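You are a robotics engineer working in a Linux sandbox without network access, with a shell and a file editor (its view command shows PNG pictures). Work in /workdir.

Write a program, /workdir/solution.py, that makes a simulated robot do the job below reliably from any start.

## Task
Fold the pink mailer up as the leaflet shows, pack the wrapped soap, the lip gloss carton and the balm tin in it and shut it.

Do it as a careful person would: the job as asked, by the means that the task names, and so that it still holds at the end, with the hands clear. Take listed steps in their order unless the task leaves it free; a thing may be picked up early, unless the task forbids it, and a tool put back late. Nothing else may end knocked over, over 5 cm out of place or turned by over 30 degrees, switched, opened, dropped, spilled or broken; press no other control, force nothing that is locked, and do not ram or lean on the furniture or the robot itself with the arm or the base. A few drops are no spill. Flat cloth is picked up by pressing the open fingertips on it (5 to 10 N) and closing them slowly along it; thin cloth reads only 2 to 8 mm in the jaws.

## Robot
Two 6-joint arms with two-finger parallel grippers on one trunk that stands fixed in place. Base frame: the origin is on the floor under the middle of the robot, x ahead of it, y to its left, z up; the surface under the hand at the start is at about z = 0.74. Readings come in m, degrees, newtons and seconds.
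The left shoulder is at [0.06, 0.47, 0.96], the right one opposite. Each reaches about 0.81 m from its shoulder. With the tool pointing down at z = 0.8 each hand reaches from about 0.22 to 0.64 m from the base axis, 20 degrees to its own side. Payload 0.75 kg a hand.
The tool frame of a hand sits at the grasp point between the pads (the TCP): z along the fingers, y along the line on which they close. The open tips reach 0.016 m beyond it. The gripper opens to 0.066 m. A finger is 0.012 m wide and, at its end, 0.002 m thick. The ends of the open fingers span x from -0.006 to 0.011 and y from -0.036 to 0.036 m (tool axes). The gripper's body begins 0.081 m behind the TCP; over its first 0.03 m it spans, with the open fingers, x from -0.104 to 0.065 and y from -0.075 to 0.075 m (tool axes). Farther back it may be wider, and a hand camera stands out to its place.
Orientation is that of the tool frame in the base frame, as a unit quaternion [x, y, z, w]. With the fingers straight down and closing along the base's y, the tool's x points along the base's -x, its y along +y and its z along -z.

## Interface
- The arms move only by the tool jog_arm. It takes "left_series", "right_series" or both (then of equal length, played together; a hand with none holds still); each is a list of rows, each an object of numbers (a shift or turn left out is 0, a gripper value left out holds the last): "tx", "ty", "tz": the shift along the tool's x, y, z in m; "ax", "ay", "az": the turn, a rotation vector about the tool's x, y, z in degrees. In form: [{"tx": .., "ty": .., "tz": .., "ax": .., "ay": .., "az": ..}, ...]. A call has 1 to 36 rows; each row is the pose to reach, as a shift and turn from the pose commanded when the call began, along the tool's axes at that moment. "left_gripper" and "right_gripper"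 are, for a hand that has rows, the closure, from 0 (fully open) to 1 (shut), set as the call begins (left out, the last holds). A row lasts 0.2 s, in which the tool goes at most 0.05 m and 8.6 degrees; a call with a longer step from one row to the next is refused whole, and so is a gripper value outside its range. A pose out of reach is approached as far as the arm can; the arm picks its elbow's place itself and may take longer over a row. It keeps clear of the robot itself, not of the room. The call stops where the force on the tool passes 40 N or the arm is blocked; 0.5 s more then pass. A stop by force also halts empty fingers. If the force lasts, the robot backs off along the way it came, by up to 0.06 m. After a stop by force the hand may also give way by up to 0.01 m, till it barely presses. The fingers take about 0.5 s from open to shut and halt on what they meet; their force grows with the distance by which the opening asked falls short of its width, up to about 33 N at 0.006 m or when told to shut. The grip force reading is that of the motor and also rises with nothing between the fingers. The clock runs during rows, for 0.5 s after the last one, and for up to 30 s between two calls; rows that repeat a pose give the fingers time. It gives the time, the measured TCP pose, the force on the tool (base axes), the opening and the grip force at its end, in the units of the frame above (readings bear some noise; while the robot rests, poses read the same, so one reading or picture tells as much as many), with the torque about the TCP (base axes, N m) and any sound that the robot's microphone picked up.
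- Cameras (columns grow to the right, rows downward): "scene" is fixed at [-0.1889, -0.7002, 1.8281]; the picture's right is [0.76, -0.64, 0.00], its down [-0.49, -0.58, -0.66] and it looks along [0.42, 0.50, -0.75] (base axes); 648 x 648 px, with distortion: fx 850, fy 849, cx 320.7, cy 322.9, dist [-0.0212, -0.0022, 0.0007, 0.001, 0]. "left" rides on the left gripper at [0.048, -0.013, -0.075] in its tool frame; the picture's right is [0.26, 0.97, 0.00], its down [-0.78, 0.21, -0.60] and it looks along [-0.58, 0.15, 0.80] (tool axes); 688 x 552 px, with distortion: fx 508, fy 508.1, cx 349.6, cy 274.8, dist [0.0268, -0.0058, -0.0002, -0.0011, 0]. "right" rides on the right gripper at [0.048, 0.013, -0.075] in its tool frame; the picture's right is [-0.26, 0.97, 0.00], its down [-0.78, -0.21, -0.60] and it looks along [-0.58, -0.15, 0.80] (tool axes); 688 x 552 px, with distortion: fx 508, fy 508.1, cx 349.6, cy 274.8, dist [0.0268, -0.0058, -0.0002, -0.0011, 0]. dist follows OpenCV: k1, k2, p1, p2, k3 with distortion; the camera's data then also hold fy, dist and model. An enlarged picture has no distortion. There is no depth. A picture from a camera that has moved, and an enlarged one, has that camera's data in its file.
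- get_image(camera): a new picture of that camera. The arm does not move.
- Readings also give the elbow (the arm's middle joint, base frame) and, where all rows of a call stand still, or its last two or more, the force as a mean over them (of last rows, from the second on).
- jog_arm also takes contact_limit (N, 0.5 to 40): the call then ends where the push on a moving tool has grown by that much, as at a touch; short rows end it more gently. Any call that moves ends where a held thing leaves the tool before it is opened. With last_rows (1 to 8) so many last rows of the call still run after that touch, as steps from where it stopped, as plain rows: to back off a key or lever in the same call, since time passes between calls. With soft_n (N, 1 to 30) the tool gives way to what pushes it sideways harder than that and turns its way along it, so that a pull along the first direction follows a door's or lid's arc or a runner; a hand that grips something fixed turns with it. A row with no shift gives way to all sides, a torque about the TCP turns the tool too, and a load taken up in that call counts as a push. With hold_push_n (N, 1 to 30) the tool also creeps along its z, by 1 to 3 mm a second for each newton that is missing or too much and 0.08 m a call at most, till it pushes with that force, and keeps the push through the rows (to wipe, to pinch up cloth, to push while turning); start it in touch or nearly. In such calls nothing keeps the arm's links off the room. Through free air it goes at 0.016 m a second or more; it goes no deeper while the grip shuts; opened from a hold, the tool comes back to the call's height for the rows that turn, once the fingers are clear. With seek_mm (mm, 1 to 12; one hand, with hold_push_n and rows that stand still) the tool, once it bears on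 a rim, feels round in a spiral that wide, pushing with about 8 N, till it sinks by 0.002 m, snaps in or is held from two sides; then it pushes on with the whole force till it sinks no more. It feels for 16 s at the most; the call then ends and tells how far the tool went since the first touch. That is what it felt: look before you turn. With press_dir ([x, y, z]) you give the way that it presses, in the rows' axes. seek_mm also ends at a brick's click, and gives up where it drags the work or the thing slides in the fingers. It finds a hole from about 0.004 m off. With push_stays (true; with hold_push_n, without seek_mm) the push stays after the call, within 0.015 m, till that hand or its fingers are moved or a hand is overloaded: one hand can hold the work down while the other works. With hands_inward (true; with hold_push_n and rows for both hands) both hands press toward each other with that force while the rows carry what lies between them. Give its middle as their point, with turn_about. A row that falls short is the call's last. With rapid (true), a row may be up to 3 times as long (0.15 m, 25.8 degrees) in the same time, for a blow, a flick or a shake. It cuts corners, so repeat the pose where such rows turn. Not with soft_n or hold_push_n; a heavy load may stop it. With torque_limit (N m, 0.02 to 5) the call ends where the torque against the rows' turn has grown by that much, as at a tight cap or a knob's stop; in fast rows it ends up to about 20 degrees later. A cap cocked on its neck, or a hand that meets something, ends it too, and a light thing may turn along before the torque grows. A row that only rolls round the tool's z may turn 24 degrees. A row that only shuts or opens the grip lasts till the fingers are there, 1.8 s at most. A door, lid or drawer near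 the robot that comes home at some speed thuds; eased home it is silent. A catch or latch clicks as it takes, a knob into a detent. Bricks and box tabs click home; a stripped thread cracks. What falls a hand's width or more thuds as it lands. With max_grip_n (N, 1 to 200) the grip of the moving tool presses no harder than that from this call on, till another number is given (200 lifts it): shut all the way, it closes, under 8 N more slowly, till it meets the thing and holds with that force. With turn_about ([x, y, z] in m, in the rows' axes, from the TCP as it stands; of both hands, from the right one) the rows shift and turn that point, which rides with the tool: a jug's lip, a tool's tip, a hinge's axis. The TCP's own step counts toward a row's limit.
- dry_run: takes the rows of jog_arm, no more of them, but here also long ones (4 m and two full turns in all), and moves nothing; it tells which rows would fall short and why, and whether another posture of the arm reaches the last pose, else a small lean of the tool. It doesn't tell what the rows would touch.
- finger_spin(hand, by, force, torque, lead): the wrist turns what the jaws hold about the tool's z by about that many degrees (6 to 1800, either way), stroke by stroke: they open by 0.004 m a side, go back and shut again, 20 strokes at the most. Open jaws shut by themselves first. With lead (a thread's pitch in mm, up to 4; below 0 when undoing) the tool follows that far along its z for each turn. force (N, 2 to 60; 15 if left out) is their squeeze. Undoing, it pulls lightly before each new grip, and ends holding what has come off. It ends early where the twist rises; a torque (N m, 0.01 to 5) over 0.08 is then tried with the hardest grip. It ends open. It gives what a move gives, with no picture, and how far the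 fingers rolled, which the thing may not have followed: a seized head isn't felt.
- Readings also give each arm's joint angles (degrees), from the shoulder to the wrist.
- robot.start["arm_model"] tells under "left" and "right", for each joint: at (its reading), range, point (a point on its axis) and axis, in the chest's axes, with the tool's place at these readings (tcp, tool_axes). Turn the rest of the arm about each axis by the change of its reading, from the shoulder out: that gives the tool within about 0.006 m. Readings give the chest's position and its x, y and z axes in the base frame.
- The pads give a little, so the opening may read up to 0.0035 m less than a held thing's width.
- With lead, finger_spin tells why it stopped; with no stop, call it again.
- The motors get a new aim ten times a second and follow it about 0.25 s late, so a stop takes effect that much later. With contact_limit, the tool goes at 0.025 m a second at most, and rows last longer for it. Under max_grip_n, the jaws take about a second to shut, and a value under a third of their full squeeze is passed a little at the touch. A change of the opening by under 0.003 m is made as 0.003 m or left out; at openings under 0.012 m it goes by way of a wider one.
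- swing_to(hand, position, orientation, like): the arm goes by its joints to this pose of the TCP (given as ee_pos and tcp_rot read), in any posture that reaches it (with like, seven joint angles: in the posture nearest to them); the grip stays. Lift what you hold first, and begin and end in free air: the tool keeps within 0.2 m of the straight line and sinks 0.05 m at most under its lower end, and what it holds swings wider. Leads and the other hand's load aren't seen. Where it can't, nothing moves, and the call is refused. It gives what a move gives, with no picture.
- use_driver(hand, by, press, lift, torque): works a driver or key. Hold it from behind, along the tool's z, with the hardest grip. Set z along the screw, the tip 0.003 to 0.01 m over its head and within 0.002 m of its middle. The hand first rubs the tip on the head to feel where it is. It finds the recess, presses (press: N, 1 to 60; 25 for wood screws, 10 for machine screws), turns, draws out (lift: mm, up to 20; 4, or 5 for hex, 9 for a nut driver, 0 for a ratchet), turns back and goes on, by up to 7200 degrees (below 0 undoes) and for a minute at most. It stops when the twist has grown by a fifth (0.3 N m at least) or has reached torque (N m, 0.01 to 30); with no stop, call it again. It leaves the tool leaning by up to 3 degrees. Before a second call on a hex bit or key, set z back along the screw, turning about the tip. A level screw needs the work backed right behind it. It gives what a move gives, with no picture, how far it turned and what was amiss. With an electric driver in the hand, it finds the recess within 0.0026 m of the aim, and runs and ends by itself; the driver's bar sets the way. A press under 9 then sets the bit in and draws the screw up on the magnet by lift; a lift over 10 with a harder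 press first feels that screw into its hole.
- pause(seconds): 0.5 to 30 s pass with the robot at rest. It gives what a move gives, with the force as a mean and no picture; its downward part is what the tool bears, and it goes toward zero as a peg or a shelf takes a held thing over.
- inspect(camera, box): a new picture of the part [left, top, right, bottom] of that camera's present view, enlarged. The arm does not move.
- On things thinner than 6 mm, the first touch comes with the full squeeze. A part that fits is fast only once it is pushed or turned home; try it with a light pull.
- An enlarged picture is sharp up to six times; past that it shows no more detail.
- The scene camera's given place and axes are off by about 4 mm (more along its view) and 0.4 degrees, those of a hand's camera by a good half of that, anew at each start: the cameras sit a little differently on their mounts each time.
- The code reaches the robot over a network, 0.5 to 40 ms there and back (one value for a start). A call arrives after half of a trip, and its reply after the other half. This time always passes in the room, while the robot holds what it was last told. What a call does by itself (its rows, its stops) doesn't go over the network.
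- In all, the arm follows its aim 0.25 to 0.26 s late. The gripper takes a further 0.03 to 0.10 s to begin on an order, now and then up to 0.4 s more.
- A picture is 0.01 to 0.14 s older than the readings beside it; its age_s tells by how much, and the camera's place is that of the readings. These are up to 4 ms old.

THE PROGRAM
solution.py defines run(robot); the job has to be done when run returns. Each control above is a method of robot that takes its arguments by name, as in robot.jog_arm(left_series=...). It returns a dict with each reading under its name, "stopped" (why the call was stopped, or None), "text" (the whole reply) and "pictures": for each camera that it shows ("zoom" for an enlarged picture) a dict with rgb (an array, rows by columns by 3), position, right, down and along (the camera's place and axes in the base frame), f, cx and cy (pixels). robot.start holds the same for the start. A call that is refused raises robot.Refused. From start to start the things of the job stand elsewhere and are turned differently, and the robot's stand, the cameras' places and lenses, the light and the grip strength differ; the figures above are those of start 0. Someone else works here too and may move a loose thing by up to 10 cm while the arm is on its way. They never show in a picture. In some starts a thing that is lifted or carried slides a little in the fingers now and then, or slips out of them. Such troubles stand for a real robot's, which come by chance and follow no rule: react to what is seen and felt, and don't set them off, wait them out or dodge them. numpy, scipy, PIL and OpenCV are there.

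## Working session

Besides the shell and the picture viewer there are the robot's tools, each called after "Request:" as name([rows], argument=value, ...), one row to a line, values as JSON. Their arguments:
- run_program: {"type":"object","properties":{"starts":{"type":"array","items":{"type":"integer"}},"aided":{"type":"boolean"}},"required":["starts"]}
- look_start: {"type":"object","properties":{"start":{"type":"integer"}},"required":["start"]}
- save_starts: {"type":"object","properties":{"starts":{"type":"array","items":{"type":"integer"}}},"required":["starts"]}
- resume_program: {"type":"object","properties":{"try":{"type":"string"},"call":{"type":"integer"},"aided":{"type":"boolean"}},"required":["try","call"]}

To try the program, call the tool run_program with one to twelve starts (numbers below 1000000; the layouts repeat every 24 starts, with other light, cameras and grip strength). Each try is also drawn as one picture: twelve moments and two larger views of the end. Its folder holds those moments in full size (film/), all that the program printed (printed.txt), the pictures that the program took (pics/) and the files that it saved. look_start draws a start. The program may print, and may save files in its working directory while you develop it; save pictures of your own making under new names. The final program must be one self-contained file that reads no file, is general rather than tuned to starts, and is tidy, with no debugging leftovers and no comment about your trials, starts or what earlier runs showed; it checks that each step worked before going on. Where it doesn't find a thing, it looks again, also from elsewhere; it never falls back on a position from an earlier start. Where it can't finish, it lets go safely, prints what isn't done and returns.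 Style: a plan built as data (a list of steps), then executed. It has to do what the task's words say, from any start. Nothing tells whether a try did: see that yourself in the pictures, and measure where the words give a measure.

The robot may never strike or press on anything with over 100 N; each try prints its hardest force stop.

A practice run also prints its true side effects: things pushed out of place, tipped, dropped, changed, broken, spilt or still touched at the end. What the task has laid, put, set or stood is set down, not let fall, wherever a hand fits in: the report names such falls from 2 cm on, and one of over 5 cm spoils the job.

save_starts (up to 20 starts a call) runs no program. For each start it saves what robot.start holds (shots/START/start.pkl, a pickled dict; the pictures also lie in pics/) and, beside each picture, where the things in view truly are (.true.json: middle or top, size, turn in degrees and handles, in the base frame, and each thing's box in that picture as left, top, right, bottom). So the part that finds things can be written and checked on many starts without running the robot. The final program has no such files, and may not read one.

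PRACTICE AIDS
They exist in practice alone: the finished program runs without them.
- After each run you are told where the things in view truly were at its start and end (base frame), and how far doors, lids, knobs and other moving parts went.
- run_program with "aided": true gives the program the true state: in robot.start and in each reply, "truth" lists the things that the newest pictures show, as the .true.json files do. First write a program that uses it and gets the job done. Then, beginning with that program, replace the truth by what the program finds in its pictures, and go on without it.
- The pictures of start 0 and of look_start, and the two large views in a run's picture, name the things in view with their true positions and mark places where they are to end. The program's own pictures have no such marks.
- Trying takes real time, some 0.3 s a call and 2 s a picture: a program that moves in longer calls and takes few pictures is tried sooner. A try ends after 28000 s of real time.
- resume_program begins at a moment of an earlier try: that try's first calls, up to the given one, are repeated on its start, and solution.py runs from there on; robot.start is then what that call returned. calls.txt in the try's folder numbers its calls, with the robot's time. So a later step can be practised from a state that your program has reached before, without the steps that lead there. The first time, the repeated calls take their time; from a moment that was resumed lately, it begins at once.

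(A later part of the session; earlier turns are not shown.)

```bash
cd /workdir; cat src/47_ways.py src/48_items.py src/50_survey.py src/55_job.py
```

```text
# ---------------------------------------------------------------- ways through free air

BOARD_Y, BOARD_Z, CLEARANCE = -0.02, 0.765, 0.025


def free_bounds(blank):
    """How far ahead and aside the room counts as free; the leaflet stands behind the blank."""
    return max(0.585, blank[0, 3] + 0.275), max(0.65, blank[1, 3] + 0.53)


def room_gap(arm, balls, bounds):
    """The gap between an arm's balls and the robot's stand, its shoulder and the bounds of the room."""
    x, y, z, radius = np.moveaxis(balls, -1, 0)
    shoulder = np.hypot(x - arm.shoulder[0], y - arm.shoulder[1]) - 0.085
    shoulder[..., 1 - FOREARM_BALLS:] = 1
    gaps = np.maximum(x - STAND_X, z - STAND_Z), shoulder, bounds[0] + 0.25 * (z - TABLE) - x, bounds[1] - abs(y)
    return (np.min(gaps, 0) - radius).min(-1)


def work_gap(balls, panels, others):
    """The gap between balls and the table, the board, the mailer's panels and other balls."""
    centres, radius = balls[..., :3], balls[..., 3]
    gaps = [centres[..., 2] - TABLE, np.maximum(centres[..., 1] - BOARD_Y, centres[..., 2] - BOARD_Z),
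            (np.linalg.norm(centres[..., None, :] - others[:, :3], axis=-1) - others[:, 3]).min(-1)]
    for name, T in panels.items():
        points, sides = apply(inv(T), centres), PANEL_SIDES[name]
        beside = np.maximum((points[..., :2] @ sides[:, :2].T + sides[:, 2]).max(-1), 0)
        gaps.append(np.hypot(beside, points[..., 2] - CARD / 2) - CARD / 2)
    return (np.min(gaps, 0) - radius).min(-1)


def find_way(arm, goal, gap, middle):
    """Poses that lead a hand to a goal by even turns of its joints, as clear as the way's ends allow.

    The gaps are a function of rows of joint angles; detours lead up and away from the given middle."""
    ends, stops = [arm.tool(arm.aim), goal], [parked(arm.name)]
    for T in ends:
        away = unit((T[:3, 3] - middle) * (1, 1, 0) + 1e-6)
        upright = facing(np.degrees(np.arctan2(*(T[:3, 3] - arm.shoulder)[1::-1])), 0)
        upright = upright @ turn(EZ, yaw_of(upright.T @ T[:3, :3]))
        for draw, out in ((0, 0), (0.04, 0), (0.08, 0), (0.03, 0.05)):
            for rise, share in ((0, 0), (0.05, 0), (0.11, 0), (0.11, 0.5), (0.19, 0), (0.19, 0.7)):
                place = T[:3, 3] - draw * T[:3, 2] + out * away + rise * EZ
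                stops.append(pose(blend(T, pose(upright), share)[:3, :3], place))
    stops = ends + [T for T in stops if arm.margin(T) > 6 and arm.solve(T)[2] < 150]
    joints = np.array([arm.aim] + [arm.solve(T) for T in stops[1:]])
    lengths = np.linalg.norm((joints[:, None] - joints) * (7, 7, 6, 2.5, 3.5, 1.5), axis=2) * MM
    costs, tested, at_ends = lengths + 0.03, np.zeros(lengths.shape, bool), gap(joints[:2])
    for _ in range(300):
        before, way = dijkstra(costs, indices=0, return_predecessors=True)[1], [1]
        while way[0]:
            way.insert(0, before[way[0]])
        legs = [leg for leg in zip(way, way[1:]) if not tested[leg]]
        if not legs:
            break
        for i, j in legs:
            rows = np.linspace(joints[i], joints[j], int(lengths[i, j] / 0.02) + 3)
            places = np.array([arm.tool(q)[:3, 3] for q in rows])
            allowed = [at + 0.2 * np.linalg.norm(places - T[:3, 3], axis=1)[:, None] for at, T in zip(at_ends, ends)]
            lack = np.maximum(np.minimum(CLEARANCE, np.min(allowed, 0)) - gap(rows), 0).max()
            costs[i, j] += 15 * lack + 2500 * lack ** 2
            tested[i, j] = True
    return [stops[k] for k in way[1:]]
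# ---------------------------------------------------------------- finding the things to pack

def oblong(length, width):
    return np.array([(-1, -1), (1, -1), (1, 1), (-1, 1)]) * (length / 2, width / 2) * MM


ITEM_OUTLINES = {"soap": oblong(75, 48), "carton": oblong(95, 22),
                 "tin": 24 * MM * np.array([turn(EZ, angle)[:2, 0] for angle in range(0, 360, 15)])}
ITEM_HEIGHT, BOARD_TOP = 18 * MM, TABLE + 6 * MM


def likeness(picture, item):
    """From -1 to 1, how much each pixel looks like an item; glare turns any of them white."""
    def rise(x, low, high):
        return np.clip((x - low) / (high - low), 0, 1)
    smooth = cv2.GaussianBlur(picture["rgb"].astype(np.float32), (0, 0), 0.8) + 8
    red, blue = np.log(smooth[..., 0] / smooth[..., 1]), np.log(smooth[..., 2] / smooth[..., 1])
    light = smooth.max(2) / np.percentile(smooth.max(2), 92)
    white = rise(blue, -0.29, -0.2) * rise(red, 0.3, 0.22) * rise(light, 0.5, 0.68)
    green = rise(red, 0.03, -0.04) * rise(blue + red, -0.08, -0.16) * rise(light, 0.12, 0.2)
    purple = rise(blue - 0.6 * red, -0.03, 0.04) * rise(red, 0.06, 0.16)
    alike = {"soap": np.maximum(green, white * (1 - purple)), "carton": np.maximum(purple, white * (1 - green)),
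             "tin": white * (1 - np.maximum(green, purple))}[item]
    return (2 * cv2.morphologyEx(alike, cv2.MORPH_CLOSE, np.ones((5, 5))) - 1).astype(np.float32)


def spot(picture, camera, item, middle, reach, yaws):
    """The best place for an item's top within a reach (x, y) of a middle: how sure it is (up to 1), x, y and yaw."""
    step = max(reach) / 130 + 0.6 * MM
    half, counts = int(0.075 / step), (np.array(reach) / step).astype(int)
    grid = np.stack(np.meshgrid(*[np.arange(-n - half, n + half + 1) * step for n in counts], [0], indexing="ij"), -1)[:, :, 0]
    seen = apply(inv(camera), middle + grid)
    at = pixels(picture, seen)
    view = sample(likeness(picture, item), at) * (in_view(picture, at) & (seen[..., 2] > 0.02))
    way = camera[:3, 3] - middle
    foot = way[:2] / way[2] * ITEM_HEIGHT * (item != "tin")
    best = (-1, *middle[:2], 0)
    for yaw in yaws[:1] if item == "tin" else yaws:
        top = ITEM_OUTLINES[item] @ turn(EZ, yaw)[:2, :2].T
        shapes = np.zeros((2, 2 * half + 1, 2 * half + 1), np.float32)
        for shape, corners in zip(shapes, (top, np.vstack([top, top + foot]))):
            cv2.fillConvexPoly(shape, cv2.convexHull(np.round((corners / step + half)[:, ::-1] * 16).astype(np.int32)), 1, shift=4)
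        inside, ring = shapes.sum(0), (cv2.distanceTransform((1 - shapes[1]).astype(np.uint8), cv2.DIST_L2, 3) < 0.009 / step) - shapes[1]
        fit = cv2.matchTemplate(view, (inside / inside.sum() - ring / ring.sum()) / 2, cv2.TM_CCORR)
        place = np.array(np.unravel_index(fit.argmax(), fit.shape))
        best = max(best, (fit.max(), *(middle[:2] + (place - counts) * step), yaw))
    return best


# ---------------------------------------------------------------- getting to know the place

def survey_poses(arm, blank, chance, count=6):
    """Poses of varied joint angles from which a hand's camera sees the flat blank, in the order of a short tour."""
    def roomy(T):
        if arm.margin(T) < 8 or arm.solve(T)[2] > 142:
            return False
        balls = arm.body(arm.solve(T)) - (0, 0, 0.03, 0)
        return room_gap(arm, balls, free_bounds(blank)) > 0.03 and (balls[:, 2] - balls[:, 3]).min() > TABLE + 0.04

    def distance(q, others):
        return min(np.linalg.norm((q - other) * (1.5, 1.5, 1.5, 1, 1.5, 0.5)) for other in others)
    options = []
    for _ in range(3000):
        u, v, swing, tilt, roll, away = chance.uniform((-0.09, -0.04, -50, 0, -100, 0.21), (0.09, 0.13, 50, 55, 100, 0.42))
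        target = apply(blank, (u, v, 0))
        R = facing(np.degrees(np.arctan2(*(target - arm.shoulder)[1::-1])) + swing, tilt, roll)
        sight = R @ arm.camera[:3, 2]
        T = pose(R, target - away * sight - R @ arm.camera[:3, 3])
        if sight[2] < -0.6 and roomy(T) and abs(arm.solve(T)[3]) < 75:
            options.append((arm.solve(T), away))
    tour, chosen = [arm.solve(parked(arm.name))], [np.mean([q for q, _ in options], 0)] if options else []
    for _ in range(min(count, len(options))):
        chosen.append(max(options, key=lambda option: distance(option[0], chosen) / option[1] ** 1.5)[0])
    chosen = chosen[1:]
    while chosen:
        tour.append(chosen.pop(int(np.argmin([distance(q, tour[-1:]) for q in chosen]))))
    return [arm.tool(q) for q in tour[1:]]


def enlarged(rig, camera, points, margin):
    """An enlarged scene picture of some points and a margin round them."""
    whole = rig.robot.start["pictures"]["scene"]
    seen, size = apply(inv(camera), points), len(whole["rgb"])
    at = pixels(whole, seen)
    side = min(np.ptp(at, axis=0).max() + 2 * margin * whole["f"] / seen[:, 2].mean(), size)
    corner = np.clip((at.min(0) + at.max(0) - side) / 2, 0, size - side)
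    return rig.robot.inspect(camera="scene", box=[int(x) for x in (*corner, *(corner + side))])["pictures"]["zoom"]


def blank_in_scene(rig):
    """The flat blank's pose as the scene camera has it; the hands get out of the way if they hide it."""
    for attempt in range(3):
        rig.glide({name: shift(0.07 * (2 * attempt - 3), -0.05 * arm.sense, 0.05) @ parked(name) if attempt else arm.home
                   for name, arm in rig.arms.items()})
        blank, share = find_blank(rig.picture("scene"))
        if share > 0.2:
            return blank
    raise Trouble("the flat mailer was not found")


def hand_views(rig, arm, blank, chance):
    """Views of the flat blank by a hand's camera, whose mount is measured on the way."""
    pictures, views = [], []
    for T in survey_poses(arm, blank, chance):
        rig.glide({arm.name: T})
        pictures.append(rig.picture(arm.name))
        seen, match = fit_blank(pictures[-1], inv(arm.tool() @ arm.camera) @ blank)
        if len(match[0]) > 60:
            views.append((arm, arm.joints - arm.offset, seen, match))
    if pictures:
        arm.camera = fit_mount(pictures, arm.camera)
    rig.glide({arm.name: parked(arm.name)})
    return views


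def survey(rig):
    """Calibrate both arms and all cameras on the flat blank; give its pose and the scene camera's."""
    chance, camera = np.random.default_rng(0), camera_pose(rig.robot.start["pictures"]["scene"])
    rough = blank_in_scene(rig)
    for _ in range(4):
        rig.glide({name: parked(name) for name in HANDS})
        views = [hand_views(rig, arm, rough, chance) for arm in rig.arms.values()]
        before, rough = rough, blank_in_scene(rig)
        distance, angle = apart(before, rough)
        if distance > 0.003 or angle > 1 or min(map(len, views)) < 4:
            continue
        blank, offsets, spread = calibrate(rig.arms, sum(views, []), rough)
        for name, arm in rig.arms.items():
            change = offsets[name] - arm.offset
            arm.offset, arm.aim, arm.joints = offsets[name], arm.aim + change, arm.joints + change
        rig.cal = (len(sum(views, [])), spread)  # dev
        if spread < 1:
            picture = enlarged(rig, camera, apply(rough, np.insert(OUTLINE, 2, 0, 1)), 0.02)
            seen, _ = fit_blank(picture, inv(camera) @ rough, slack=(0.003, 0.005), spans=(7, 4, 3))
            return blank, flat(*blank[:2, 3], yaw_of(blank), TABLE) @ inv(seen)
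    raise Trouble("the arms could not be calibrated on the flat mailer")


# ---------------------------------------------------------------- poses at the mailer
# From here on, places on the mailer are given in mm in its own frame.

def between(x, table):
    """A row of a table, interpolated at x in its first column."""
    table = np.array(table, float)
    return [np.interp(x, table[:, 0], column) for column in table.T[1:]]


def tip_corners(finger, opening):
    return np.array([(x, side * (opening / 2 + y), TIP_Z) for x in (-0.0016, 0.008) for y in (0, 0.0025)
                     for side in ((finger,) if finger else (-1, 1))])


def fingertip(point, R, finger=0, opening=0.0, toward=-EZ):
    """The tool pose in which a fingertip, coming in the given direction, just touches a point."""
    corners = tip_corners(finger, opening * MM)
    middle = corners.mean(0)
    return pose(R, np.array(point) * MM - R @ middle - toward * ((corners - middle) @ R.T @ toward).max())


def pushing(panel, angles, spot, R, finger=0, opening=0.0, gap=0.0):
    """The tool pose with a fingertip on a panel's outer face, and the way that it pushes."""
    T = panel_poses(angles)[panel]
    return fingertip(apply(T, np.array([*spot, -gap]) * MM) / MM, R, finger, opening, T[:3, 2]), T[:3, 2]


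def pinching(panel, angles, along, height, roll, lean=0.0):
    """The tool pose with a panel between the jaws, their tips at a height above its crease."""
    _, point, out, _ = PANELS[panel]
    R = turn(EZ, lean) @ facing(np.degrees(np.arctan2(-out[1], -out[0])), 90, roll)
    tips = point + (out * height + abs(out[[1, 0, 2]]) * along) * MM
    return panel_poses(angles)[panel] @ pose(R, tips - R @ tip(0))


def up(mm):
    return shift(z=mm * MM)


def back(T, mm):
    """A tool pose drawn back along the fingers."""
    return T @ shift(z=-mm * MM)


class Job:
    """The rig, what is known of the mailer, and moves given in the mailer's frame."""

    def __init__(self, rig, blank, camera):
        self.rig, self.box, self.rock, self.camera = rig, blank, 0.0, camera
        self.bounds = free_bounds(blank)
        self.angles = {name: 0.0 for name in PANELS if name != "floor"}
        self.loose = {name for name in self.angles if not name.endswith(("outer wall", "wall top", "inner wall"))}
        self.locked, self.lifted, self.packed, self.touched = set(), set(), set(), False

    def lock(self, side):
        """A side has clicked home, which fixes its walls and ears."""
        fixed = {f"{side} {name}": angle for name, angle in (
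            ("outer wall", 90), ("wall top", 90), ("inner wall", 90), ("front ear", 90), ("back ear", 90))}
        self.angles.update(fixed, **{"front wall": 87, "back wall": 88})
        self.loose -= set(fixed)
        self.locked.add(side)

    # ---- looking

    def state(self):
        return dict(self.angles, x=self.box[0, 3], y=self.box[1, 3], yaw=yaw_of(self.box), rock=self.rock)

    def panels(self):
        return dict(zip(PANELS, placed_panels(self.state())))

    def scene_sight(self, margin=0.1):
        corners = np.vstack([apply(T, np.insert(PANELS[name][3], 2, 0, 1)) for name, T in self.panels().items()])
        balls = np.vstack([arm.whole_body(arm.joints, arm.opening) for arm in self.rig.arms.values()])
        return Sight(enlarged(self.rig, self.camera, corners, margin), self.camera, balls)

    def hand_picture(self, hand):
        """A picture by a hand's camera, and that camera's pose."""
        arm = self.rig.arms[hand]
        return self.rig.picture(hand), arm.tool() @ arm.camera

    def hover(self, hand, target, away):
        """Point a hand's camera at a place from as steeply above as the arm allows."""
        arm = self.rig.arms[hand]
        heading = np.degrees(np.arctan2(*(target - arm.shoulder)[1::-1]))
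        poses = [pose(R, target - away * R @ arm.camera[:3, 2] - R @ arm.camera[:3, 3])
                 for R in (facing(heading, tilt) for tilt in range(-15, 50, 5))]
        self.travel(hand, max(poses, key=lambda T: min(arm.margin(T), 12)), 66)
        return self.hand_picture(hand)

    def sights(self):
        """Views of the mailer, from the scene camera and then from either hand."""
        yield self.scene_sight()
        yield self.scene_sight(0.3)
        for hand in HANDS:
            sight = Sight(*self.hover(hand, self.box[:3, 3], 0.5))
            sight.ignore_fingers(self.rig.arms[hand].camera)
            self.park(hand)
            yield sight

    def look(self, *doubtful):
        """Find how the mailer lies and how its creases stand, doubting the named ones most."""
        doubtful = [name for name in doubtful if name.split()[0] not in self.locked or name in self.loose]
        for sight in self.sights():
            state = self.state()
            for names in (doubtful, sorted({"rock", *doubtful, *self.loose})):
                slack = {**POSE_SLACK, **dict.fromkeys(self.loose, 3), **dict.fromkeys(names, 12)}
                state = sight.fit(state, slack, names)
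                self.seen = sight, state  # dev
                if sight.agrees(state):
                    self.box = flat(state["x"], state["y"], state["yaw"], self.box[2, 3])
                    self.angles = {name: state[name] for name in self.angles}
                    self.rock = state["rock"] if state["rock"] > 8 else 0.0
                    return
        raise Trouble("the mailer could not be made out")

    def confirm(self):
        """Make sure that the mailer has not been moved while a hand was on its way to it."""
        sight, state = self.scene_sight(), self.state()
        seen = sight.refine(sight.locate(state, 0.13, range(-32, 33, 4)), POSE_SLACK, (12, 8, 5, 3))
        moved = np.hypot(seen["x"] - state["x"], seen["y"] - state["y"]) + 0.002 * abs(seen["yaw"] - state["yaw"])
        if moved > 0.018 and sight.merit(seen) > 1.04 * sight.merit(state):
            self.box = flat(seen["x"], seen["y"], seen["yaw"], self.box[2, 3])
            raise Trouble("the mailer was moved")

    def look_closely(self, hand):
        """Refine the flat blank's place with a hand's camera."""
        picture, camera = self.hand_picture(hand)
        seen, match = fit_blank(picture, inv(camera) @ self.box, slack=(0.003, 0.01), spans=(35, 20, 10, 5, 3))
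        if len(match[0]) > 25:
            middle = match[0].mean(0)
            self.box = self.box @ shift((apply(inv(self.box) @ camera @ seen, middle) - middle)[0])

    # ---- moving

    def place(self, station):
        return flat(np.interp(self.bounds[0], (0.585, 0.675), station[:2]), *station[2:], self.box[2, 3])

    def ease(self, hand, poses, box=None):
        """How well a hand gets to poses: its least margin, in degrees to the joints' limits or in mm to the room."""
        arm, box = self.rig.arms[hand], self.box if box is None else box
        margin = min(arm.margin(box @ T) for T in poses)
        if margin < 0:
            return margin
        joints = np.array([arm.solve(box @ T) for T in poses])
        return min(margin, 162 - joints[:, 2].max(), room_gap(arm, np.array([*map(arm.body, joints)]), self.bounds).min() / MM + 12)

    def miss(self, hand):
        """How far a hand is from where it was sent, in mm along the base's axes."""
        arm = self.rig.arms[hand]
        return (arm.tool()[:3, 3] - arm.tool(arm.aim)[:3, 3]) / MM

    def check_place(self, hand, within):
        if np.linalg.norm(self.miss(hand)) > within:
            raise Trouble(f"something is in the {hand} hand's way")

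    def take(self, hand, thing):
        """Shut a hand on the card."""
        self.check_place(hand, 12)
        self.jaws(hand, 0)
        self.check_grip(hand, thing)

    def check_grip(self, hand, thing, least=0.8, most=7):
        if not least < self.rig.arms[hand].opening / MM < most:
            raise Trouble(f"the {hand} hand has no hold of the {thing}")

    def at(self, hand):
        arm = self.rig.arms[hand]
        return inv(self.box) @ arm.tool(arm.aim)

    def bearing(self, hand, u=0, v=0):
        """The heading from a hand's shoulder to a place."""
        way = apply(self.box, (u * MM, v * MM, 0)) - self.rig.arms[hand].shoulder
        return np.degrees(np.arctan2(way[1], way[0])) - yaw_of(self.box)

    def travel(self, hand, goal, opening=None):
        """Take a hand through free air to a pose in the base frame."""
        def gap(rows):
            balls = np.array([arm.body(q, width) for q in rows])
            return np.column_stack([room_gap(arm, balls, self.bounds), work_gap(balls, panels, other.body(other.aim, other.opening))])
        arm, other, panels = self.rig.arms[hand], self.rig.arms[OTHER[hand]], self.panels()
        width = arm.opening if opening is None else opening * MM
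        self.rig.reach(hand, goal)
        if not self.rig.glide({hand: find_way(arm, goal, gap, self.box[:3, 3])}, jaws={} if opening is None else {hand: width}):
            raise Trouble(f"the {hand} hand was stopped on its way")
        self.check_place(hand, 14)

    def go(self, hand, T, opening=None):
        self.travel(hand, self.box @ T, opening)
        if not self.touched:
            self.confirm()

    def reach_through(self, hand, *poses, **options):
        """Go straight through poses in the base frame."""
        if not self.rig.line({hand: poses}, **options):
            raise Trouble(f"the {hand} hand was stopped")

    def carry(self, grips, way, **options):
        """Take the mailer through poses, with hands that hold it as given."""
        self.move({hand: [inv(self.box) @ T @ grip for T in way] for hand, grip in grips.items()}, **options)
        self.box = way[-1]

    def move(self, ways, forces=None, **options):
        forces = {hand: np.broadcast_to(rows, (len(ways[hand]), 3)) @ self.box[:3, :3].T for hand, rows in (forces or {}).items()}
        self.touched = True
        if not self.rig.line({hand: [self.box @ T for T in way] for hand, way in ways.items()}, forces=forces, **options):
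            raise Trouble(f"the {' and '.join(ways)} hand was stopped")

    def line(self, hand, *poses, forces=None, opening=None, **options):
        jaws = {} if opening is None else {hand: opening * MM}
        self.move({hand: poses}, None if forces is None else {hand: forces}, jaws=jaws, **options)

    def jaws(self, hand, opening, **options):
        return self.rig.jaws({hand: opening * MM}, **options)

    def push_through(self, hand, contacts, force, speed=0.07):
        """Follow contacts (a pose and the way that it pushes), allowing for the card's force."""
        self.line(hand, *[T for T, _ in contacts], forces=[way * force for _, way in contacts], speed=speed)

    def hold_down(self, hand, spot, R, force):
        """Pin the mailer to the table with shut fingers."""
        self.go(hand, fingertip((*spot, 40), R), opening=0)
        self.line(hand, fingertip((*spot, 9), R), free=True)
        self.line(hand, fingertip((*spot, -1), R), speed=0.02)
        self.rig.press({hand: force})

    def let_up(self, hand, height=30):
        self.line(hand, up(4) @ self.at(hand), up(height) @ self.at(hand), forces=np.zeros(3), speed=0.12)

    def grip(self, hand, force):
        """Shut the jaws until they stand still, and tell their opening."""
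        arm, before = self.rig.arms[hand], np.inf
        while before - arm.opening > MM:
            before = arm.opening
            self.jaws(hand, 0, max_grip_n=force, wait=4)
        return arm.opening / MM

    def park(self, *hands):
        for hand in hands:
            arm = self.rig.arms[hand]
            if apart(arm.tool(arm.aim), arm.home)[0] > 0.01:
                self.travel(hand, arm.home)

    def let_go(self):
        """Release what the hands hold, and take them away."""
        for hand in sorted(HANDS, key=lambda hand: self.rig.arms[hand].shut and self.rig.arms[hand].opening > MM):
            arm = self.rig.arms[hand]
            if apart(arm.tool(), arm.home)[0] < 0.03:
                continue
            self.rig.recover([hand])
            if arm.shut and arm.opening > MM:
                self.jaws(hand, arm.opening / MM + 22, max_grip_n=200)
            ways = [up(rise) @ back(arm.tool(arm.aim), draw) for draw, rise in ((50, 10), (30, 20), (10, 40), (0, 0))]
            self.rig.line({hand: max(ways, key=lambda T: min(arm.margin(T), 3))})
        for hand in HANDS:
            try:
                self.park(hand)
            except Trouble:
                self.rig.recover([hand])
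                self.park(hand)

    def wait(self, seconds):
        self.rig.note(self.rig.robot.pause(seconds=seconds))
```

```bash
cd /workdir; head -c 29000 src/60_steps.py
```

```text
# ---------------------------------------------------------------- the steps

SETTING_TIME = 9                           # seconds that a crease is held to make it stay
EAR_FOLDED = 62

# Where the mailer lies for each part of the work, so that both hands reach it:
# x (on a near and on a far table), y and yaw.
WALL_STATION = (0.385, 0.385, 0.185, -45)
TURNING_PLACE = (0.37, 0.25)
EAR_STATION = {"left": (0.395, 0.41, 0.22, -95), "right": (0.375, 0.40, 0.22, 88)}
ROLL_STATION = (0.355, 0.39, 0.11, -88)
PACKING_STATION = (0.35, 0.38, 0.10, -27)

HANDLES = {"left lid wing": (-136, 192), "left back ear": (-145, 86)}    # where flaps are taken at their edges


def spanning(flap, roll, angle, height, opening):
    """The tool pose with one fingertip on the card and the other outside a flap's edge, tilted by an angle."""
    R, (u, v) = facing(180, angle, roll), HANDLES[flap]
    return pose(R, np.array([u + 62, v, height]) * MM - R @ tip(int(np.sign(R[0, 1])), opening * MM))


def scooping(flap, inside, height):
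    """The tool pose with the lower finger so far inside a flap's edge."""
    R, (u, v) = facing(0, 52, -90), HANDLES[flap]
    return fingertip((u + inside, v, height), R, -int(np.sign(R[2, 1])), 30)


def holding(flap, wall=0, angle=38, lean=0):
    return pinching(flap, {"back wall": wall, flap: angle}, HANDLES[flap][1], 30, -90, lean)


def lift_ease(job, flap, roll, box=None):
    return job.ease("left", [spanning(flap, roll, *way, 66) for way in ((-2, 70), (-2, 0), (35, 0), (35, 60))], box)


def take_ease(job, flap, box=None):
    return job.ease("left", [scooping(flap, -16, 45), scooping(flap, -16, 3), holding(flap)], box)


def lift_flap(job, flap):
    """Pinch a flap between its edge and the card, and bend it up far enough to get a finger under it."""
    def span(*way):
        return spanning(flap, roll, *way)
    roll = max((-90, 90), key=lambda roll: lift_ease(job, flap, roll) - roll / 30)
    job.go("left", span(-2, 40, 66), opening=66)
    job.look_closely("left")
    job.line("left", span(-2, 8, 66), free=True)
    job.rig.settle("left")
    job.look_closely("left")
    job.line("left", span(-2, 1, 66), speed=0.012)
    job.rig.press({"left": 18})
    height = 1 + (job.at("left")[2, 3] - span(-2, 1, 66)[2, 3]) / MM
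    job.line("left", span(-2, height, 61), opening=0, max_grip_n=9, wait=2, speed=0.012)
    job.note("pinch")
    job.line("left", *[span(angle, height, 61) for angle in (10, 20, 28, 35)], speed=0.03)
    job.note("bent")
    job.wait(2)
    job.line("left", span(35, height + 2, 66), forces=np.zeros(3), opening=66, max_grip_n=200, wait=1)
    job.line("left", span(35, 45, 66))
    job.angles[flap] = 17


def take_flap(job, flap):
    """Slide a finger under a lifted flap and grip it."""
    job.go("left", scooping(flap, -16, 40), opening=30)
    job.line("left", scooping(flap, -14, 3), free=True)
    job.line("left", scooping(flap, 22, 4))
    job.line("left", holding(flap), opening=0, wait=3)
    job.note("gripped")
    job.check_grip("left", flap)


def leave_flap(job, flap):
    job.jaws("left", 30)
    job.line("left", scooping(flap, 15, 8), scooping(flap, -16, 10), scooping(flap, -16, 40), speed=0.1)
    job.angles[flap] = 19


def on_free_table(job, T):
    """A pose of the flat blank, shifted away from the leaflet and the board as far as needed."""
    corners = np.insert(OUTLINE, 2, 0, 1)
    far = max(apply(job.box, corners)[:, 0].max(), job.bounds[0] + 0.02)
    return shift(min(0, far - apply(T, corners)[:, 0].max()), max(0, -0.015 - apply(T, corners)[:, 1].min())) @ T


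def slide_blank(job, flap, goal):
    start = on_free_table(job, job.box)
    way = [on_free_table(job, blend(start, goal, s)) for s in np.linspace(0, 1, 9)[:-1]]
    job.carry({"left": holding(flap)}, [up(3) @ T for T in way] + [goal], speed=0.06)
    job.check_grip("left", flap)
    job.note("there")


def fetch_blank(job):
    """Where the hand cannot get at the lid's wing, slide the blank by an ear to where it can."""
    wing, ear = HANDLES

    def wing_ease(box):
        return min(max(lift_ease(job, wing, roll, box) for roll in (-90, 90)), take_ease(job, wing, box))
    if wing_ease(job.box) > 11:
        return
    places = [on_free_table(job, job.place((x - 0.025, x, y, yaw))) for x in (0.37, 0.39) for y in (0.15, 0.19, 0.23) for yaw in (-72, -66, -60, -54)]
    goal = max(places, key=lambda box: min(wing_ease(box), take_ease(job, ear, box) + 4))
    job.note(f"goal {goal[:2,3]*1000} {yaw_of(goal):.0f} {wing_ease(goal):.0f} {take_ease(job, ear, goal):.0f}")
    if job.angles[ear] < 12:
        lift_flap(job, ear)
    take_flap(job, ear)
    slide_blank(job, ear, goal)
    leave_flap(job, ear)


def rock_blank(job):
    """Start the back wall's crease by the wing, then lay the lid down so that the floor tips up."""
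    wing = "left lid wing"

    def grip(wall):
        return holding(wing, wall, *between(wall, [(0, 38, 0), (15, 34, -25), (35, 25, -55), (60, 15, -72), (120, 10, -72)]))
    first = job.angles["back wall"]
    if first < 12:
        take_flap(job, wing)
        slide_blank(job, wing, job.place(WALL_STATION))
    else:
        start = holding(wing, first, job.angles[wing], -28)
        job.go("left", back(start, 45), opening=50)
        job.line("left", start)
        job.take("left", wing)
    job.hold_down("right", (65, -25), facing(job.bearing("right", 65, -25), 42), 22)
    walls = np.linspace(first, 105, 17)[1:]
    job.line("left", *map(grip, walls), forces=[3 * panel_poses({"back wall": wall})["lid"][:3, 2] for wall in walls], speed=0.08)
    job.note(105)
    job.wait(4)
    job.line("left", grip(90), grip(75), grip(62), holding(wing, 55, 18, -55), holding(wing, 48, 20, -40),
             holding(wing, 44, 22, -28), forces=np.zeros(3), speed=0.1)
    job.angles["back wall"] = 44
    job.let_up("right")
    job.park("right")
    job.check_grip("left", wing)
    job.line("left", *[holding(wing, wall, 42 - wall / 2.2, -28) for wall in (34, 24, 14, 5)], speed=0.08)
    job.note("laid")
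    job.rock = 44
    leave_flap(job, wing)


def raise_front_wall(job):
    def grip(angle, rock=0.0, height=30):
        return rocked(rock) @ pinching("front wall", {"front wall": angle}, 25, height, 90, 5)
    first, rock = job.angles["front wall"], job.rock
    job.go("left", grip(first, rock, 90), opening=66)
    job.line("left", grip(first, rock))
    job.take("left", "front wall")
    job.line("left", *[grip(first + (60 - first) * s, rock * (1 - s)) for s in np.linspace(0, 1, 7)[1:]],
             *[grip(angle) for angle in np.linspace(60, 140, 9)[1:]], forces=-3 * EZ, speed=0.07)
    job.angles["front wall"], job.rock = 75, 0.0
    job.wait(SETTING_TIME)
    job.line("left", *[grip(angle) for angle in (128, 116, 104, 92, 84)], forces=np.zeros(3), speed=0.07)
    job.jaws("left", 40)
    job.line("left", grip(84, height=85), speed=0.1)


def raise_back_wall(job):
    def contact(angle, gap=0.0):
        heading, tilt, u, v = between(angle, [(45, -46, 85, -48, 202), (90, -58, 65, 15, 175), (118, -58, 40, 25, 160),
                                              (132, -58, 22, 25, 125), (140, -58, 12, 25, 108)])
        return pushing("lid", {"back wall": angle, "lid": 3 * (v > 122)}, (u, v), facing(heading, tilt, -90), gap=gap)
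    first = job.angles["back wall"]
    job.hold_down("right", (160, -25), facing(job.bearing("right", 160, -25) + 13, 37), 24)
    job.go("left", back(contact(first, 18)[0], 75), opening=0)
    job.line("left", contact(first, 16)[0], speed=0.08)
    job.push_through("left", [contact(angle) for angle in np.linspace(first, 140, 15)], 5)
    job.push_through("left", [contact(140)], 8)
    job.note(140)
    job.wait(SETTING_TIME)
    job.push_through("left", [contact(angle) for angle in np.linspace(140, 70, 8)], 1)
    job.angles["back wall"] = 86
    job.let_up("right")


def turn_mailer(job, station):
    start, station, arm = job.box, job.place(station), job.rig.arms["left"]
    place = TURNING_PLACE if job.angles["left outer wall"] < 45 else (start[:2, 3] + station[:2, 3]) / 2
    options = []
    for roll in (90, -90):
        grip = pinching("front wall", job.angles, 0, 25, roll)
        for change in (yaw_of(station) - yaw_of(start)) % 360 - np.array([0, 360]):
            way = [flat(*place, yaw_of(start) + change * s, start[2, 3] + 0.008) for s in np.linspace(0, 1, 13)]
            way = [up(8) @ start, *way, up(8) @ station, station]
            options.append((min(25, *[arm.margin(T @ grip) for T in way]) - abs(change) / 60, grip, way))
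    _, grip, way = max(options, key=lambda option: option[0])
    job.go("left", back(grip, 60), opening=40)
    job.line("left", grip)
    job.take("left", "front wall")
    job.carry({"left": grip}, way, speed=0.08)
    job.jaws("left", 40)
    job.line("left", back(grip, 50), speed=0.12)


def inward(side, swing=0.0):
    """The heading across the mailer from one of its sides, swung toward the lid."""
    return 90 + SENSE[side] * (90 - swing)


def fold_ears(job, side):
    sense = SENSE[side]

    def contact(wall, angle, gap=0.0):
        ear = f"{side} {wall} ear"
        swing, = between(angle, [(0, -8), (90, 10), (140, 15)] if wall == "back" else [(0, 10), (140, 0)])
        tilt, height = between(angle, [(25, 55, 30), (70, 46, 20)])
        spot = (sense * 136, (59.5 + height) * (1 if wall == "back" else -1))
        return pushing(ear, {**job.angles, ear: angle}, spot, facing(inward(side, swing), tilt, -90 * sense), gap=gap)
    job.hold_down("right", (-sense * 145, -8), facing(inward(OTHER[side], 0), 32), 18)
    for wall in ("back", "front"):
        first = job.angles[f"{side} {wall} ear"]
        if first > EAR_FOLDED:
            continue
        start = contact(wall, 0, 14)[0]
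        job.go("left", shift(sense * 0.025) @ start, opening=0)
        job.line("left", start, speed=0.08)
        job.push_through("left", [contact(wall, angle) for angle in np.linspace(0, 143, 11)], 3.5)
        job.note(143)
        job.wait(SETTING_TIME)
        job.push_through("left", [contact(wall, angle) for angle in np.linspace(130, 65, 5)], 0)
        job.angles[f"{side} {wall} ear"] = 85
        job.line("left", up(15) @ shift(sense * 0.03) @ job.at("left"), speed=0.12)
    job.let_up("right")


def straighten_lid(job):
    """Stand the back wall upright and flatten the wing, so that the side walls pass."""
    def grip(wall, wing):
        return pinching("left lid wing", {**job.angles, "back wall": wall, "left lid wing": wing}, 190, 28, -90, -25)
    first = grip(job.angles["back wall"], job.angles["left lid wing"])
    job.hold_down("right", (145, -8), facing(180, 32), 20)
    job.go("left", back(first, 45), opening=60)
    job.line("left", first)
    job.take("left", "left lid wing")
    job.line("left", grip(90, 5), grip(99, -10), grip(99, -27), speed=0.06)
    job.note("pushed")
    job.wait(3)
    job.line("left", grip(96, -12), grip(88, -3), speed=0.05)
    job.jaws("left", 40)
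    job.line("left", back(job.at("left"), 45), speed=0.12)
    job.angles.update({"back wall": 87, "left lid wing": 0})
    job.let_up("right")


def side_angles(side, outer, roll=0.0):
    return {f"{side} outer wall": outer, f"{side} wall top": 0.55 * roll, f"{side} inner wall": 0.45 * roll}


def side_axes(side, tilt, lean):
    return turn(EX, lean) @ facing(inward(side), tilt, 90 * SENSE[side])


def side_contact(side, outer, roll=0.0, opening=0.0, gap=0.0):
    """The inner fingertip on a side's flap, with its outer wall raised and its inner wall rolled by these angles."""
    R = side_axes(side, *between(outer + roll, [(15, 46, 0), (45, 55, 0), (90, 36, 0), (135, 22, 10), (180, 12, 22)]))
    return pushing(f"{side} inner wall", side_angles(side, outer, roll), (SENSE[side] * 207, -8), R,
                   int(np.sign(-SENSE[side] * R[0, 1])), opening, gap)


def steadying(side, angle):
    """The other hand's grip on the front wall while a side is folded."""
    return pinching("front wall", {"front wall": angle}, -SENSE[side] * 35, 30, -90 * SENSE[side], -22 * SENSE[side])


def get_under_side(job, side):
    """Tip the mailer by its front wall, and put the fingers under the side's flap."""
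    sense, holder, held = SENSE[side], OTHER[side], job.at(OTHER[side])
    edge = 95 if holder in job.locked else 227
    rise = np.degrees(np.arcsin(62 / (227 + edge)))

    def tipped(share):
        return shift(-sense * edge * MM) @ pose(turn(EY, -sense * rise * share)) @ shift(sense * edge * MM) @ held
    under, lifting = side_contact(side, 14)[0], side_contact(side, 16)[0]
    job.go(side, up(15) @ shift(sense * 0.055) @ under, opening=0)
    job.line(holder, tipped(0.5), tipped(1))
    job.line(side, under)
    job.move({holder: [tipped(0.3), held, steadying(side, 91)], side: [under, lifting, lifting]},
             forces={holder: [0 * EZ, -8 * EZ, -18 * EZ]})


def press_tabs(job, side):
    """Astride the rolled wall, squeeze and rock it until its tabs click; tell whether they did."""
    sense, clicks = SENSE[side], job.rig.clicks

    def astride(opening, height, tilt=0):
        return fingertip((sense * (94.5 - opening / 2), -5, height), turn(EY, sense * tilt) @ side_axes(side, 0, 22))
    for _ in range(3):
        for opening, height in ((46, 42), (36, 38), (26, 35), (17, 35)):
            job.line(side, astride(opening, height), opening=opening, forces=-2 * EZ, wait=1)
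        job.line(side, astride(9, 35, 4), opening=0, max_grip_n=14, forces=np.zeros(3), wait=5)
        job.note('comb')
        for tilt in (-9, 4) * 4:
            if job.rig.clicks == clicks:
                job.jaws(side, 0, max_grip_n=200 if tilt < 0 else 8)
                job.line(side, astride(9, 33, tilt), forces=-11 * EZ, speed=0.01, wait=4)
                job.note(tilt)
        job.line(side, astride(9, 33), forces=np.zeros(3), opening=26, max_grip_n=200, wait=2)
        if job.rig.clicks > clicks:
            break
    job.line(side, back(astride(9, 33), 55), speed=0.1)
    return job.rig.clicks > clicks


def roll_side(job, side):
    """Raise a side's outer wall and roll its inner wall over the ears."""
    holder, first = OTHER[side], steadying(side, job.angles["front wall"])
    outer, roll = job.angles[f"{side} outer wall"], job.angles[f"{side} wall top"] + job.angles[f"{side} inner wall"]
    job.go(holder, back(first, 55), opening=40)
    job.line(holder, first)
    job.take(holder, "front wall")
    if outer < 20:
        get_under_side(job, side)
    else:
        job.line(holder, steadying(side, 91), forces=-18 * EZ)
        job.go(side, side_contact(side, outer, roll, gap=25)[0], opening=0)
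    job.push_through(side, [side_contact(side, angle, roll) for angle in np.linspace(max(outer, 20), 90, 8)], 2.5)
    job.angles.update(side_angles(side, 55, roll))
    job.note(90)
    if not lies_at(ROLL_STATION)(job):
        job.line(holder, job.at(holder), forces=-10 * EZ)
        job.carry({hand: job.at(hand) for hand in HANDS}, [blend(job.box, job.place(ROLL_STATION), s) for s in (0.25, 0.5, 0.75, 1)])
        job.line(holder, job.at(holder), forces=-18 * EZ)
    for opening in (22, 44, 66):
        job.line(side, side_contact(side, 90, max(roll, opening / 4), opening)[0], opening=opening)
    job.push_through(side, [side_contact(side, 90, max(roll, angle), 66) for angle in (30, 45, 60, 75, 90, 100)], 6)
    job.note(100)
    job.line(side, side_contact(side, 90, 115, 56)[0], opening=56)
    job.angles.update(side_angles(side, 80, 110))
    if press_tabs(job, side):
        job.lock(side)
    job.line(holder, steadying(side, 90), forces=np.zeros(3))
    job.jaws(holder, 30)
    job.line(holder, back(steadying(side, 90), 55), speed=0.12)


def fold_wing(job, side):
    """Push a wing round with one finger, then pinch it to the lid with the other one behind."""
    sense, holder, wing = SENSE[side], OTHER[side], f"{side} lid wing"
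    grip = pinching("front wall", {"front wall": 90}, -sense * 12, 28, -90 * sense, -20 * sense)

    def contact(angle, opening=66, gap=0.0):
        swing, give = between(angle, [(0, -20, 8), (15, -17, 12), (35, -13, 18), (60, -6, 14), (90, 0, 4), (115, 0, 0)])
        angles = {**job.angles, wing: angle, "lid": job.angles["lid"] + give * (not gap)}
        return pushing(wing, angles, (sense * 120, 168), facing(inward(side, swing), 62), sense, opening, gap)
    first = job.angles[wing]
    opening = 66 * (first > 20)
    job.go(holder, up(55) @ grip, opening=40)
    job.line(holder, grip)
    job.take(holder, "front wall")
    job.line(holder, grip, forces=-12 * EZ)
    job.go(side, back(contact(first, opening, 14)[0], 35), opening=opening)
    job.line(side, contact(first, opening, 14)[0], speed=0.08)
    job.line(side, contact(first + 10)[0], opening=66)
    job.note("opened")
    job.push_through(side, [contact(angle) for angle in np.linspace(first + 15, 118, 8)], 5)
    job.note(118)
    job.line(side, contact(135, 40)[0], opening=40)
    job.line(side, contact(160, 16)[0], opening=16, max_grip_n=14, wait=3)
    job.note(160)
    job.wait(SETTING_TIME)
    job.line(side, contact(135, 40)[0], opening=40, max_grip_n=200)
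    job.line(side, contact(118)[0], opening=66)
    job.push_through(side, [contact(angle) for angle in (105, 90, 75)], 0)
    job.angles[wing] = 95
    job.line(side, back(job.at(side), 45), speed=0.12)
    job.line(holder, grip, forces=np.zeros(3))
    job.jaws(holder, 30)
    job.line(holder, up(55) @ grip, speed=0.12)


ITEMS = {  # width across the jaws (mm), squeeze (N), where it is lowered and where it is let go (u, mm)
    "soap": (48, 12, -22, -24), "carton": (22, 6, 30, -5), "tin": (48, 12, 42, 40)}
PACKING_TILT, GRIP_HEIGHT = 29, 9


def item_views(job):
    """Pictures of the board and the table round it, from the scene camera and then from the right hand's."""
    corners = np.array([(x, y, BOARD_TOP) for x in (0.22, 0.68) for y in (-0.5, 0.03)])
    yield enlarged(job.rig, job.camera, corners, 0.02), job.camera
    for x, y in ((0.42, -0.22), (0.33, -0.12), (0.52, -0.15), (0.45, -0.38)):
        yield job.hover("right", np.array([x, y, BOARD_TOP]), 0.33)


def find_item(job, item):
    """An item's place and yaw outside the mailer."""
    best = (0,)
    for view in item_views(job):
        best = max(best, spot(*view, item, np.array([0.45, -0.24, BOARD_TOP + ITEM_HEIGHT]), (0.26, 0.3), range(0, 180, 6)))
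        job.note(f"found {item} {np.array(best) * (100, 1000, 1000, 1)}")
        if best[0] > 0.74:
            break
    if best[0] < 0.6:
        raise Trouble(f"the {item} was not found")
    return best[1:]


def look_inside(job):
    """Note which items lie in the mailer."""
    view, middle = job.hover("right", job.box[:3, 3], 0.32), apply(job.box, (0, 0, CARD + ITEM_HEIGHT))
    for item in ITEMS:
        sure, x, y, _ = spot(*view, item, middle, (0.08, 0.08), range(0, 180, 6))
        if sure > 0.5 and (abs(apply(inv(job.box), (x, y, 0))[:2]) < (0.075, 0.05)).all():
            job.packed.add(item)
    job.dev_packed(view)  # dev


def reach_item(job, item):
    """Put the right hand's fingers round an item, steering by its camera; give the hand's pose there."""
    arm = job.rig.arms["right"]
    x, y, yaw = find_item(job, item)

    def grasp(heading, tilt):
        return flat(x, y, heading, TABLE) @ fingertip((4, 0, GRIP_HEIGHT), facing(0, tilt))

    def merit(heading, tilt):
        T = grasp(heading, tilt)
        margin = min(16, *map(arm.margin, (T, back(T, 75) @ shift(0.02), up(85) @ T)))
        return margin + tilt / 3 - abs(wrap(heading - yaw, 180)) / 15 - abs(arm.solve(T)[5]) / 40 if margin > 0 else -99
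    headings = yaw + (np.arange(0, 360, 15) if item == "tin" else np.array([0, 180]))
    heading, tilt = max(((h, t) for h in headings for t in PACKING_TILT - np.array([0, 7, 14, 21])), key=lambda way: merit(*way))
    job.travel("right", back(grasp(heading, tilt), 75) @ shift(0.02), opening=66)
    for look in range(5):
        before, top = grasp(heading, tilt), np.array([x, y, BOARD_TOP + ITEM_HEIGHT])
        sure, x, y, heading = spot(*job.hand_picture("right"), item, top, (0.045, 0.045), heading + np.r_[0, -30:31:2])
        job.note(f"close {item} {sure:.2f} {x*1000:.0f} {y*1000:.0f} {heading:.0f}")
        if sure < 0.5:
            raise Trouble(f"the {item} is no longer where it was")
        if look and apart(before, grasp(heading, tilt))[0] < 0.008:
            break
        job.reach_through("right", back(grasp(heading, tilt), 35), free=True)
    job.reach_through("right", back(grasp(heading, tilt), 35), jaws={"right": (ITEMS[item][0] + 15) * MM}, wait=2)
    job.reach_through("right", grasp(heading, tilt))
    job.check_place("right", 8)
    return grasp(heading, tilt)


def pack(job, item):
    """Carry an item into the mailer, slide it up against those before it and let it go."""
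    width, squeeze, lowered, left_at = ITEMS[item]

    def inside(u, height, v=5):
        return fingertip((u, v, GRIP_HEIGHT + 1 + height), turn(EY, -u / 3.6) @ facing(90, PACKING_TILT))

    def check_hold():
        job.check_grip("right", item, width - 7, width + 5)
    if item in job.lifted:
        look_inside(job)
        if item in job.packed:
            return
    grasp = reach_item(job, item)
    job.grip("right", squeeze)
    job.dev_held(item, grasp, "gripped")  # dev
    check_hold()
    job.lifted.add(item)
    job.reach_through("right", up(30) @ grasp)
    check_hold()
    job.rig.glide({"right": [up(85) @ grasp, job.box @ inside(0, 90, -30)]})
    job.dev_held(item, grasp, "over")  # dev
    check_hold()
    job.line("right", inside(lowered, 80), inside(lowered, 3), speed=0.04)
    job.dev_held(item, grasp, "down")  # dev
    check_hold()
    if job.miss("right")[2] < 9:
        job.line("right", inside(left_at, 0), speed=0.04)
    else:
        left_at = lowered
        job.rig.press({"right": 0})
    job.note("lowered")
    job.jaws("right", width + 7, max_grip_n=200)
    job.line("right", inside(left_at, 30), inside(left_at / 2, 80), speed=0.08)
    look_inside(job)


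def crease_tuck(job):
    def grip(angle, height=28):
        return pinching("tuck flap", {**job.angles, "lid": -2, "tuck flap": angle}, -25, height, -90, 30)
    job.go("left", back(grip(0), 45), opening=40)
    job.line("left", grip(0))
    job.take("left", "tuck flap")
    job.line("left", grip(0), forces=-7 * EZ)
    job.line("left", *map(grip, np.linspace(13, 104, 8)), speed=0.07)
    job.wait(SETTING_TIME)
    job.line("left", *[grip(angle) for angle in (90, 78, 66)], forces=np.zeros(3), speed=0.07)
    job.jaws("left", 30)
    job.line("left", back(grip(66), 45), speed=0.1)
    job.angles["tuck flap"] = 62


def shut_lid(job):
    def astride(lid, tuck, reach=32):
        poses = panel_poses({**job.angles, "lid": lid, "tuck flap": tuck})
        ends = apply(poses["lid"], (0, (237 - reach) * MM, 0)), apply(poses["tuck flap"], (0, (237 + reach) * MM, 0))
        R = facing(90, lid + tuck / 2 - 90, 90)
        return pose(R, np.mean(ends, 0) - R @ tip(0)), np.linalg.norm(ends[0] - ends[1]) / MM
    lid, tuck = job.angles["lid"], job.angles["tuck flap"]
    T, opening = astride(lid, tuck)
    job.go("left", back(T, 40), opening=opening)
    job.line("left", T)
    for lid, tuck in ((2, 78), (6, 92), (12, 105), (20, 118), (35, 118), (48, 118), (58, 118), (68, 116)):
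        T, opening = astride(lid, tuck)
        job.line("left", T, opening=opening - 3, forces=-4 * EZ, speed=0.03)
    job.note("in")
    for lid, tilt, opening in ((70, 28, 44), (73, 15, 58), (78, 5, 66), (84, 0, 66), (90, 0, 66)):
        R = facing(90, tilt, 90)
        T, way = pushing("lid", {**job.angles, "lid": lid}, (0, 205), R, int(np.sign(R[1, 1])), opening)
        job.line("left", T, opening=opening, forces=way * 5, speed=0.04)
    job.rig.press({"left": 12})
    job.wait(SETTING_TIME)
    job.let_up("left")
    job.angles.update({"lid": 90, "tuck flap": 90})
```

```bash
cd /workdir; tail -c +29001 src/60_steps.py; cat src/70_plan.py
```

```text
# ---------------------------------------------------------------- the plan

Step = namedtuple("Step", "action arguments check watched", defaults=((), None, ()))
ATTEMPTS = 6


def bent(least, *names):
    """A check that creases stand at more than an angle, and the creases to watch for it."""
    return lambda job: min(job.angles[name] for name in names) > least, names


def lies_at(station):
    def check(job):
        distance, angle = apart(job.box, job.place(station))
        return distance < 0.025 and angle < 8
    return check


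def turning(station):
    return Step(turn_mailer, (station,), lies_at(station))


def ear_steps(side):
    return [turning(EAR_STATION[side]), Step(fold_ears, (side,), *bent(EAR_FOLDED, f"{side} front ear", f"{side} back ear"))]


def rolling(side):
    return Step(roll_side, (side,), lambda job: side in job.locked, tuple(side_angles(side, 0)))


def packing_steps(item):
    return [turning(PACKING_STATION), Step(pack, (item,), lambda job: item in job.packed)]


PLAN = [
    ("raise the front wall", [
        Step(fetch_blank),
        Step(lift_flap, ("left lid wing",), lambda job: job.angles["left lid wing"] + job.angles["back wall"] > 9, ("left lid wing",)),
        Step(rock_blank, (), lambda job: job.rock + job.angles["front wall"] > 28, ("rock", "back wall")),
        Step(raise_front_wall, (), lambda job: job.angles["front wall"] > 60 and not job.rock, ("front wall",))]),
    ("raise the back wall", [turning(WALL_STATION), Step(raise_back_wall, (), *bent(68, "back wall"))]),
    ("fold the right ears in", ear_steps("right")),
    ("fold the left ears in", ear_steps("left")),
    ("straighten the lid", [turning(EAR_STATION["left"]), Step(straighten_lid, (), None, ("left lid wing",))]),
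    ("roll the right side", [rolling("right")]),
    ("roll the left side", [turning(ROLL_STATION), rolling("left")]),
    ("fold the lid's left wing", [turning(ROLL_STATION), Step(fold_wing, ("left",), *bent(70, "left lid wing"))]),
    ("fold the lid's right wing", [turning(ROLL_STATION), Step(fold_wing, ("right",), *bent(70, "right lid wing"))]),
    ("pack the soap", packing_steps("soap")),
    ("pack the lip gloss carton", packing_steps("carton")),
    ("pack the balm tin", packing_steps("tin")),
    ("shut the lid", [
        turning(PACKING_STATION),
        Step(crease_tuck, (), *bent(45, "tuck flap")),
        Step(shut_lid, (), *bent(80, "lid", "tuck flap"))]),
]


def work_through(job, steps):
    """Do a stage's steps, from after the last one whose outcome is already there, and check each."""
    done = [k + 1 for k, step in enumerate(steps) if step.check and step.check(job)]
    for step in steps[max(done, default=0):]:
        job.touched = False
        step.action(job, *step.arguments)
        job.park(*HANDS)
        job.look(*step.watched)
        job.note(f"{step.action.__name__} done")
        if step.check and not step.check(job):
            raise Trouble(f"{step.action.__name__.replace('_', ' ')} did not come out right")


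def do_stage(job, steps):
    """Work through a stage; after trouble, let go, look and take up from what is seen."""
    for attempt in range(ATTEMPTS):
        try:
            if attempt:
                job.let_go()
                job.look(*[name for step in steps for name in step.watched])
            return work_through(job, steps)
        except Trouble as trouble:
            print(f"Trouble: {trouble}.")
            job.note(f"TROUBLE {trouble}")
    raise Trouble("it failed again and again")


def run(robot):
    job, left_to_do = None, list(PLAN)
    try:
        rig = Rig(robot)
        job = Job(rig, *survey(rig))
        while left_to_do:
            do_stage(job, left_to_do[0][1])
            left_to_do.pop(0)
        print("The mailer is folded, packed and shut.")
    except (Trouble, robot.Refused) as trouble:
        print(f"Stopped, as {trouble}. Not done: {', '.join(name for name, _ in left_to_do)}.")
        if job:
            job.let_go()
```

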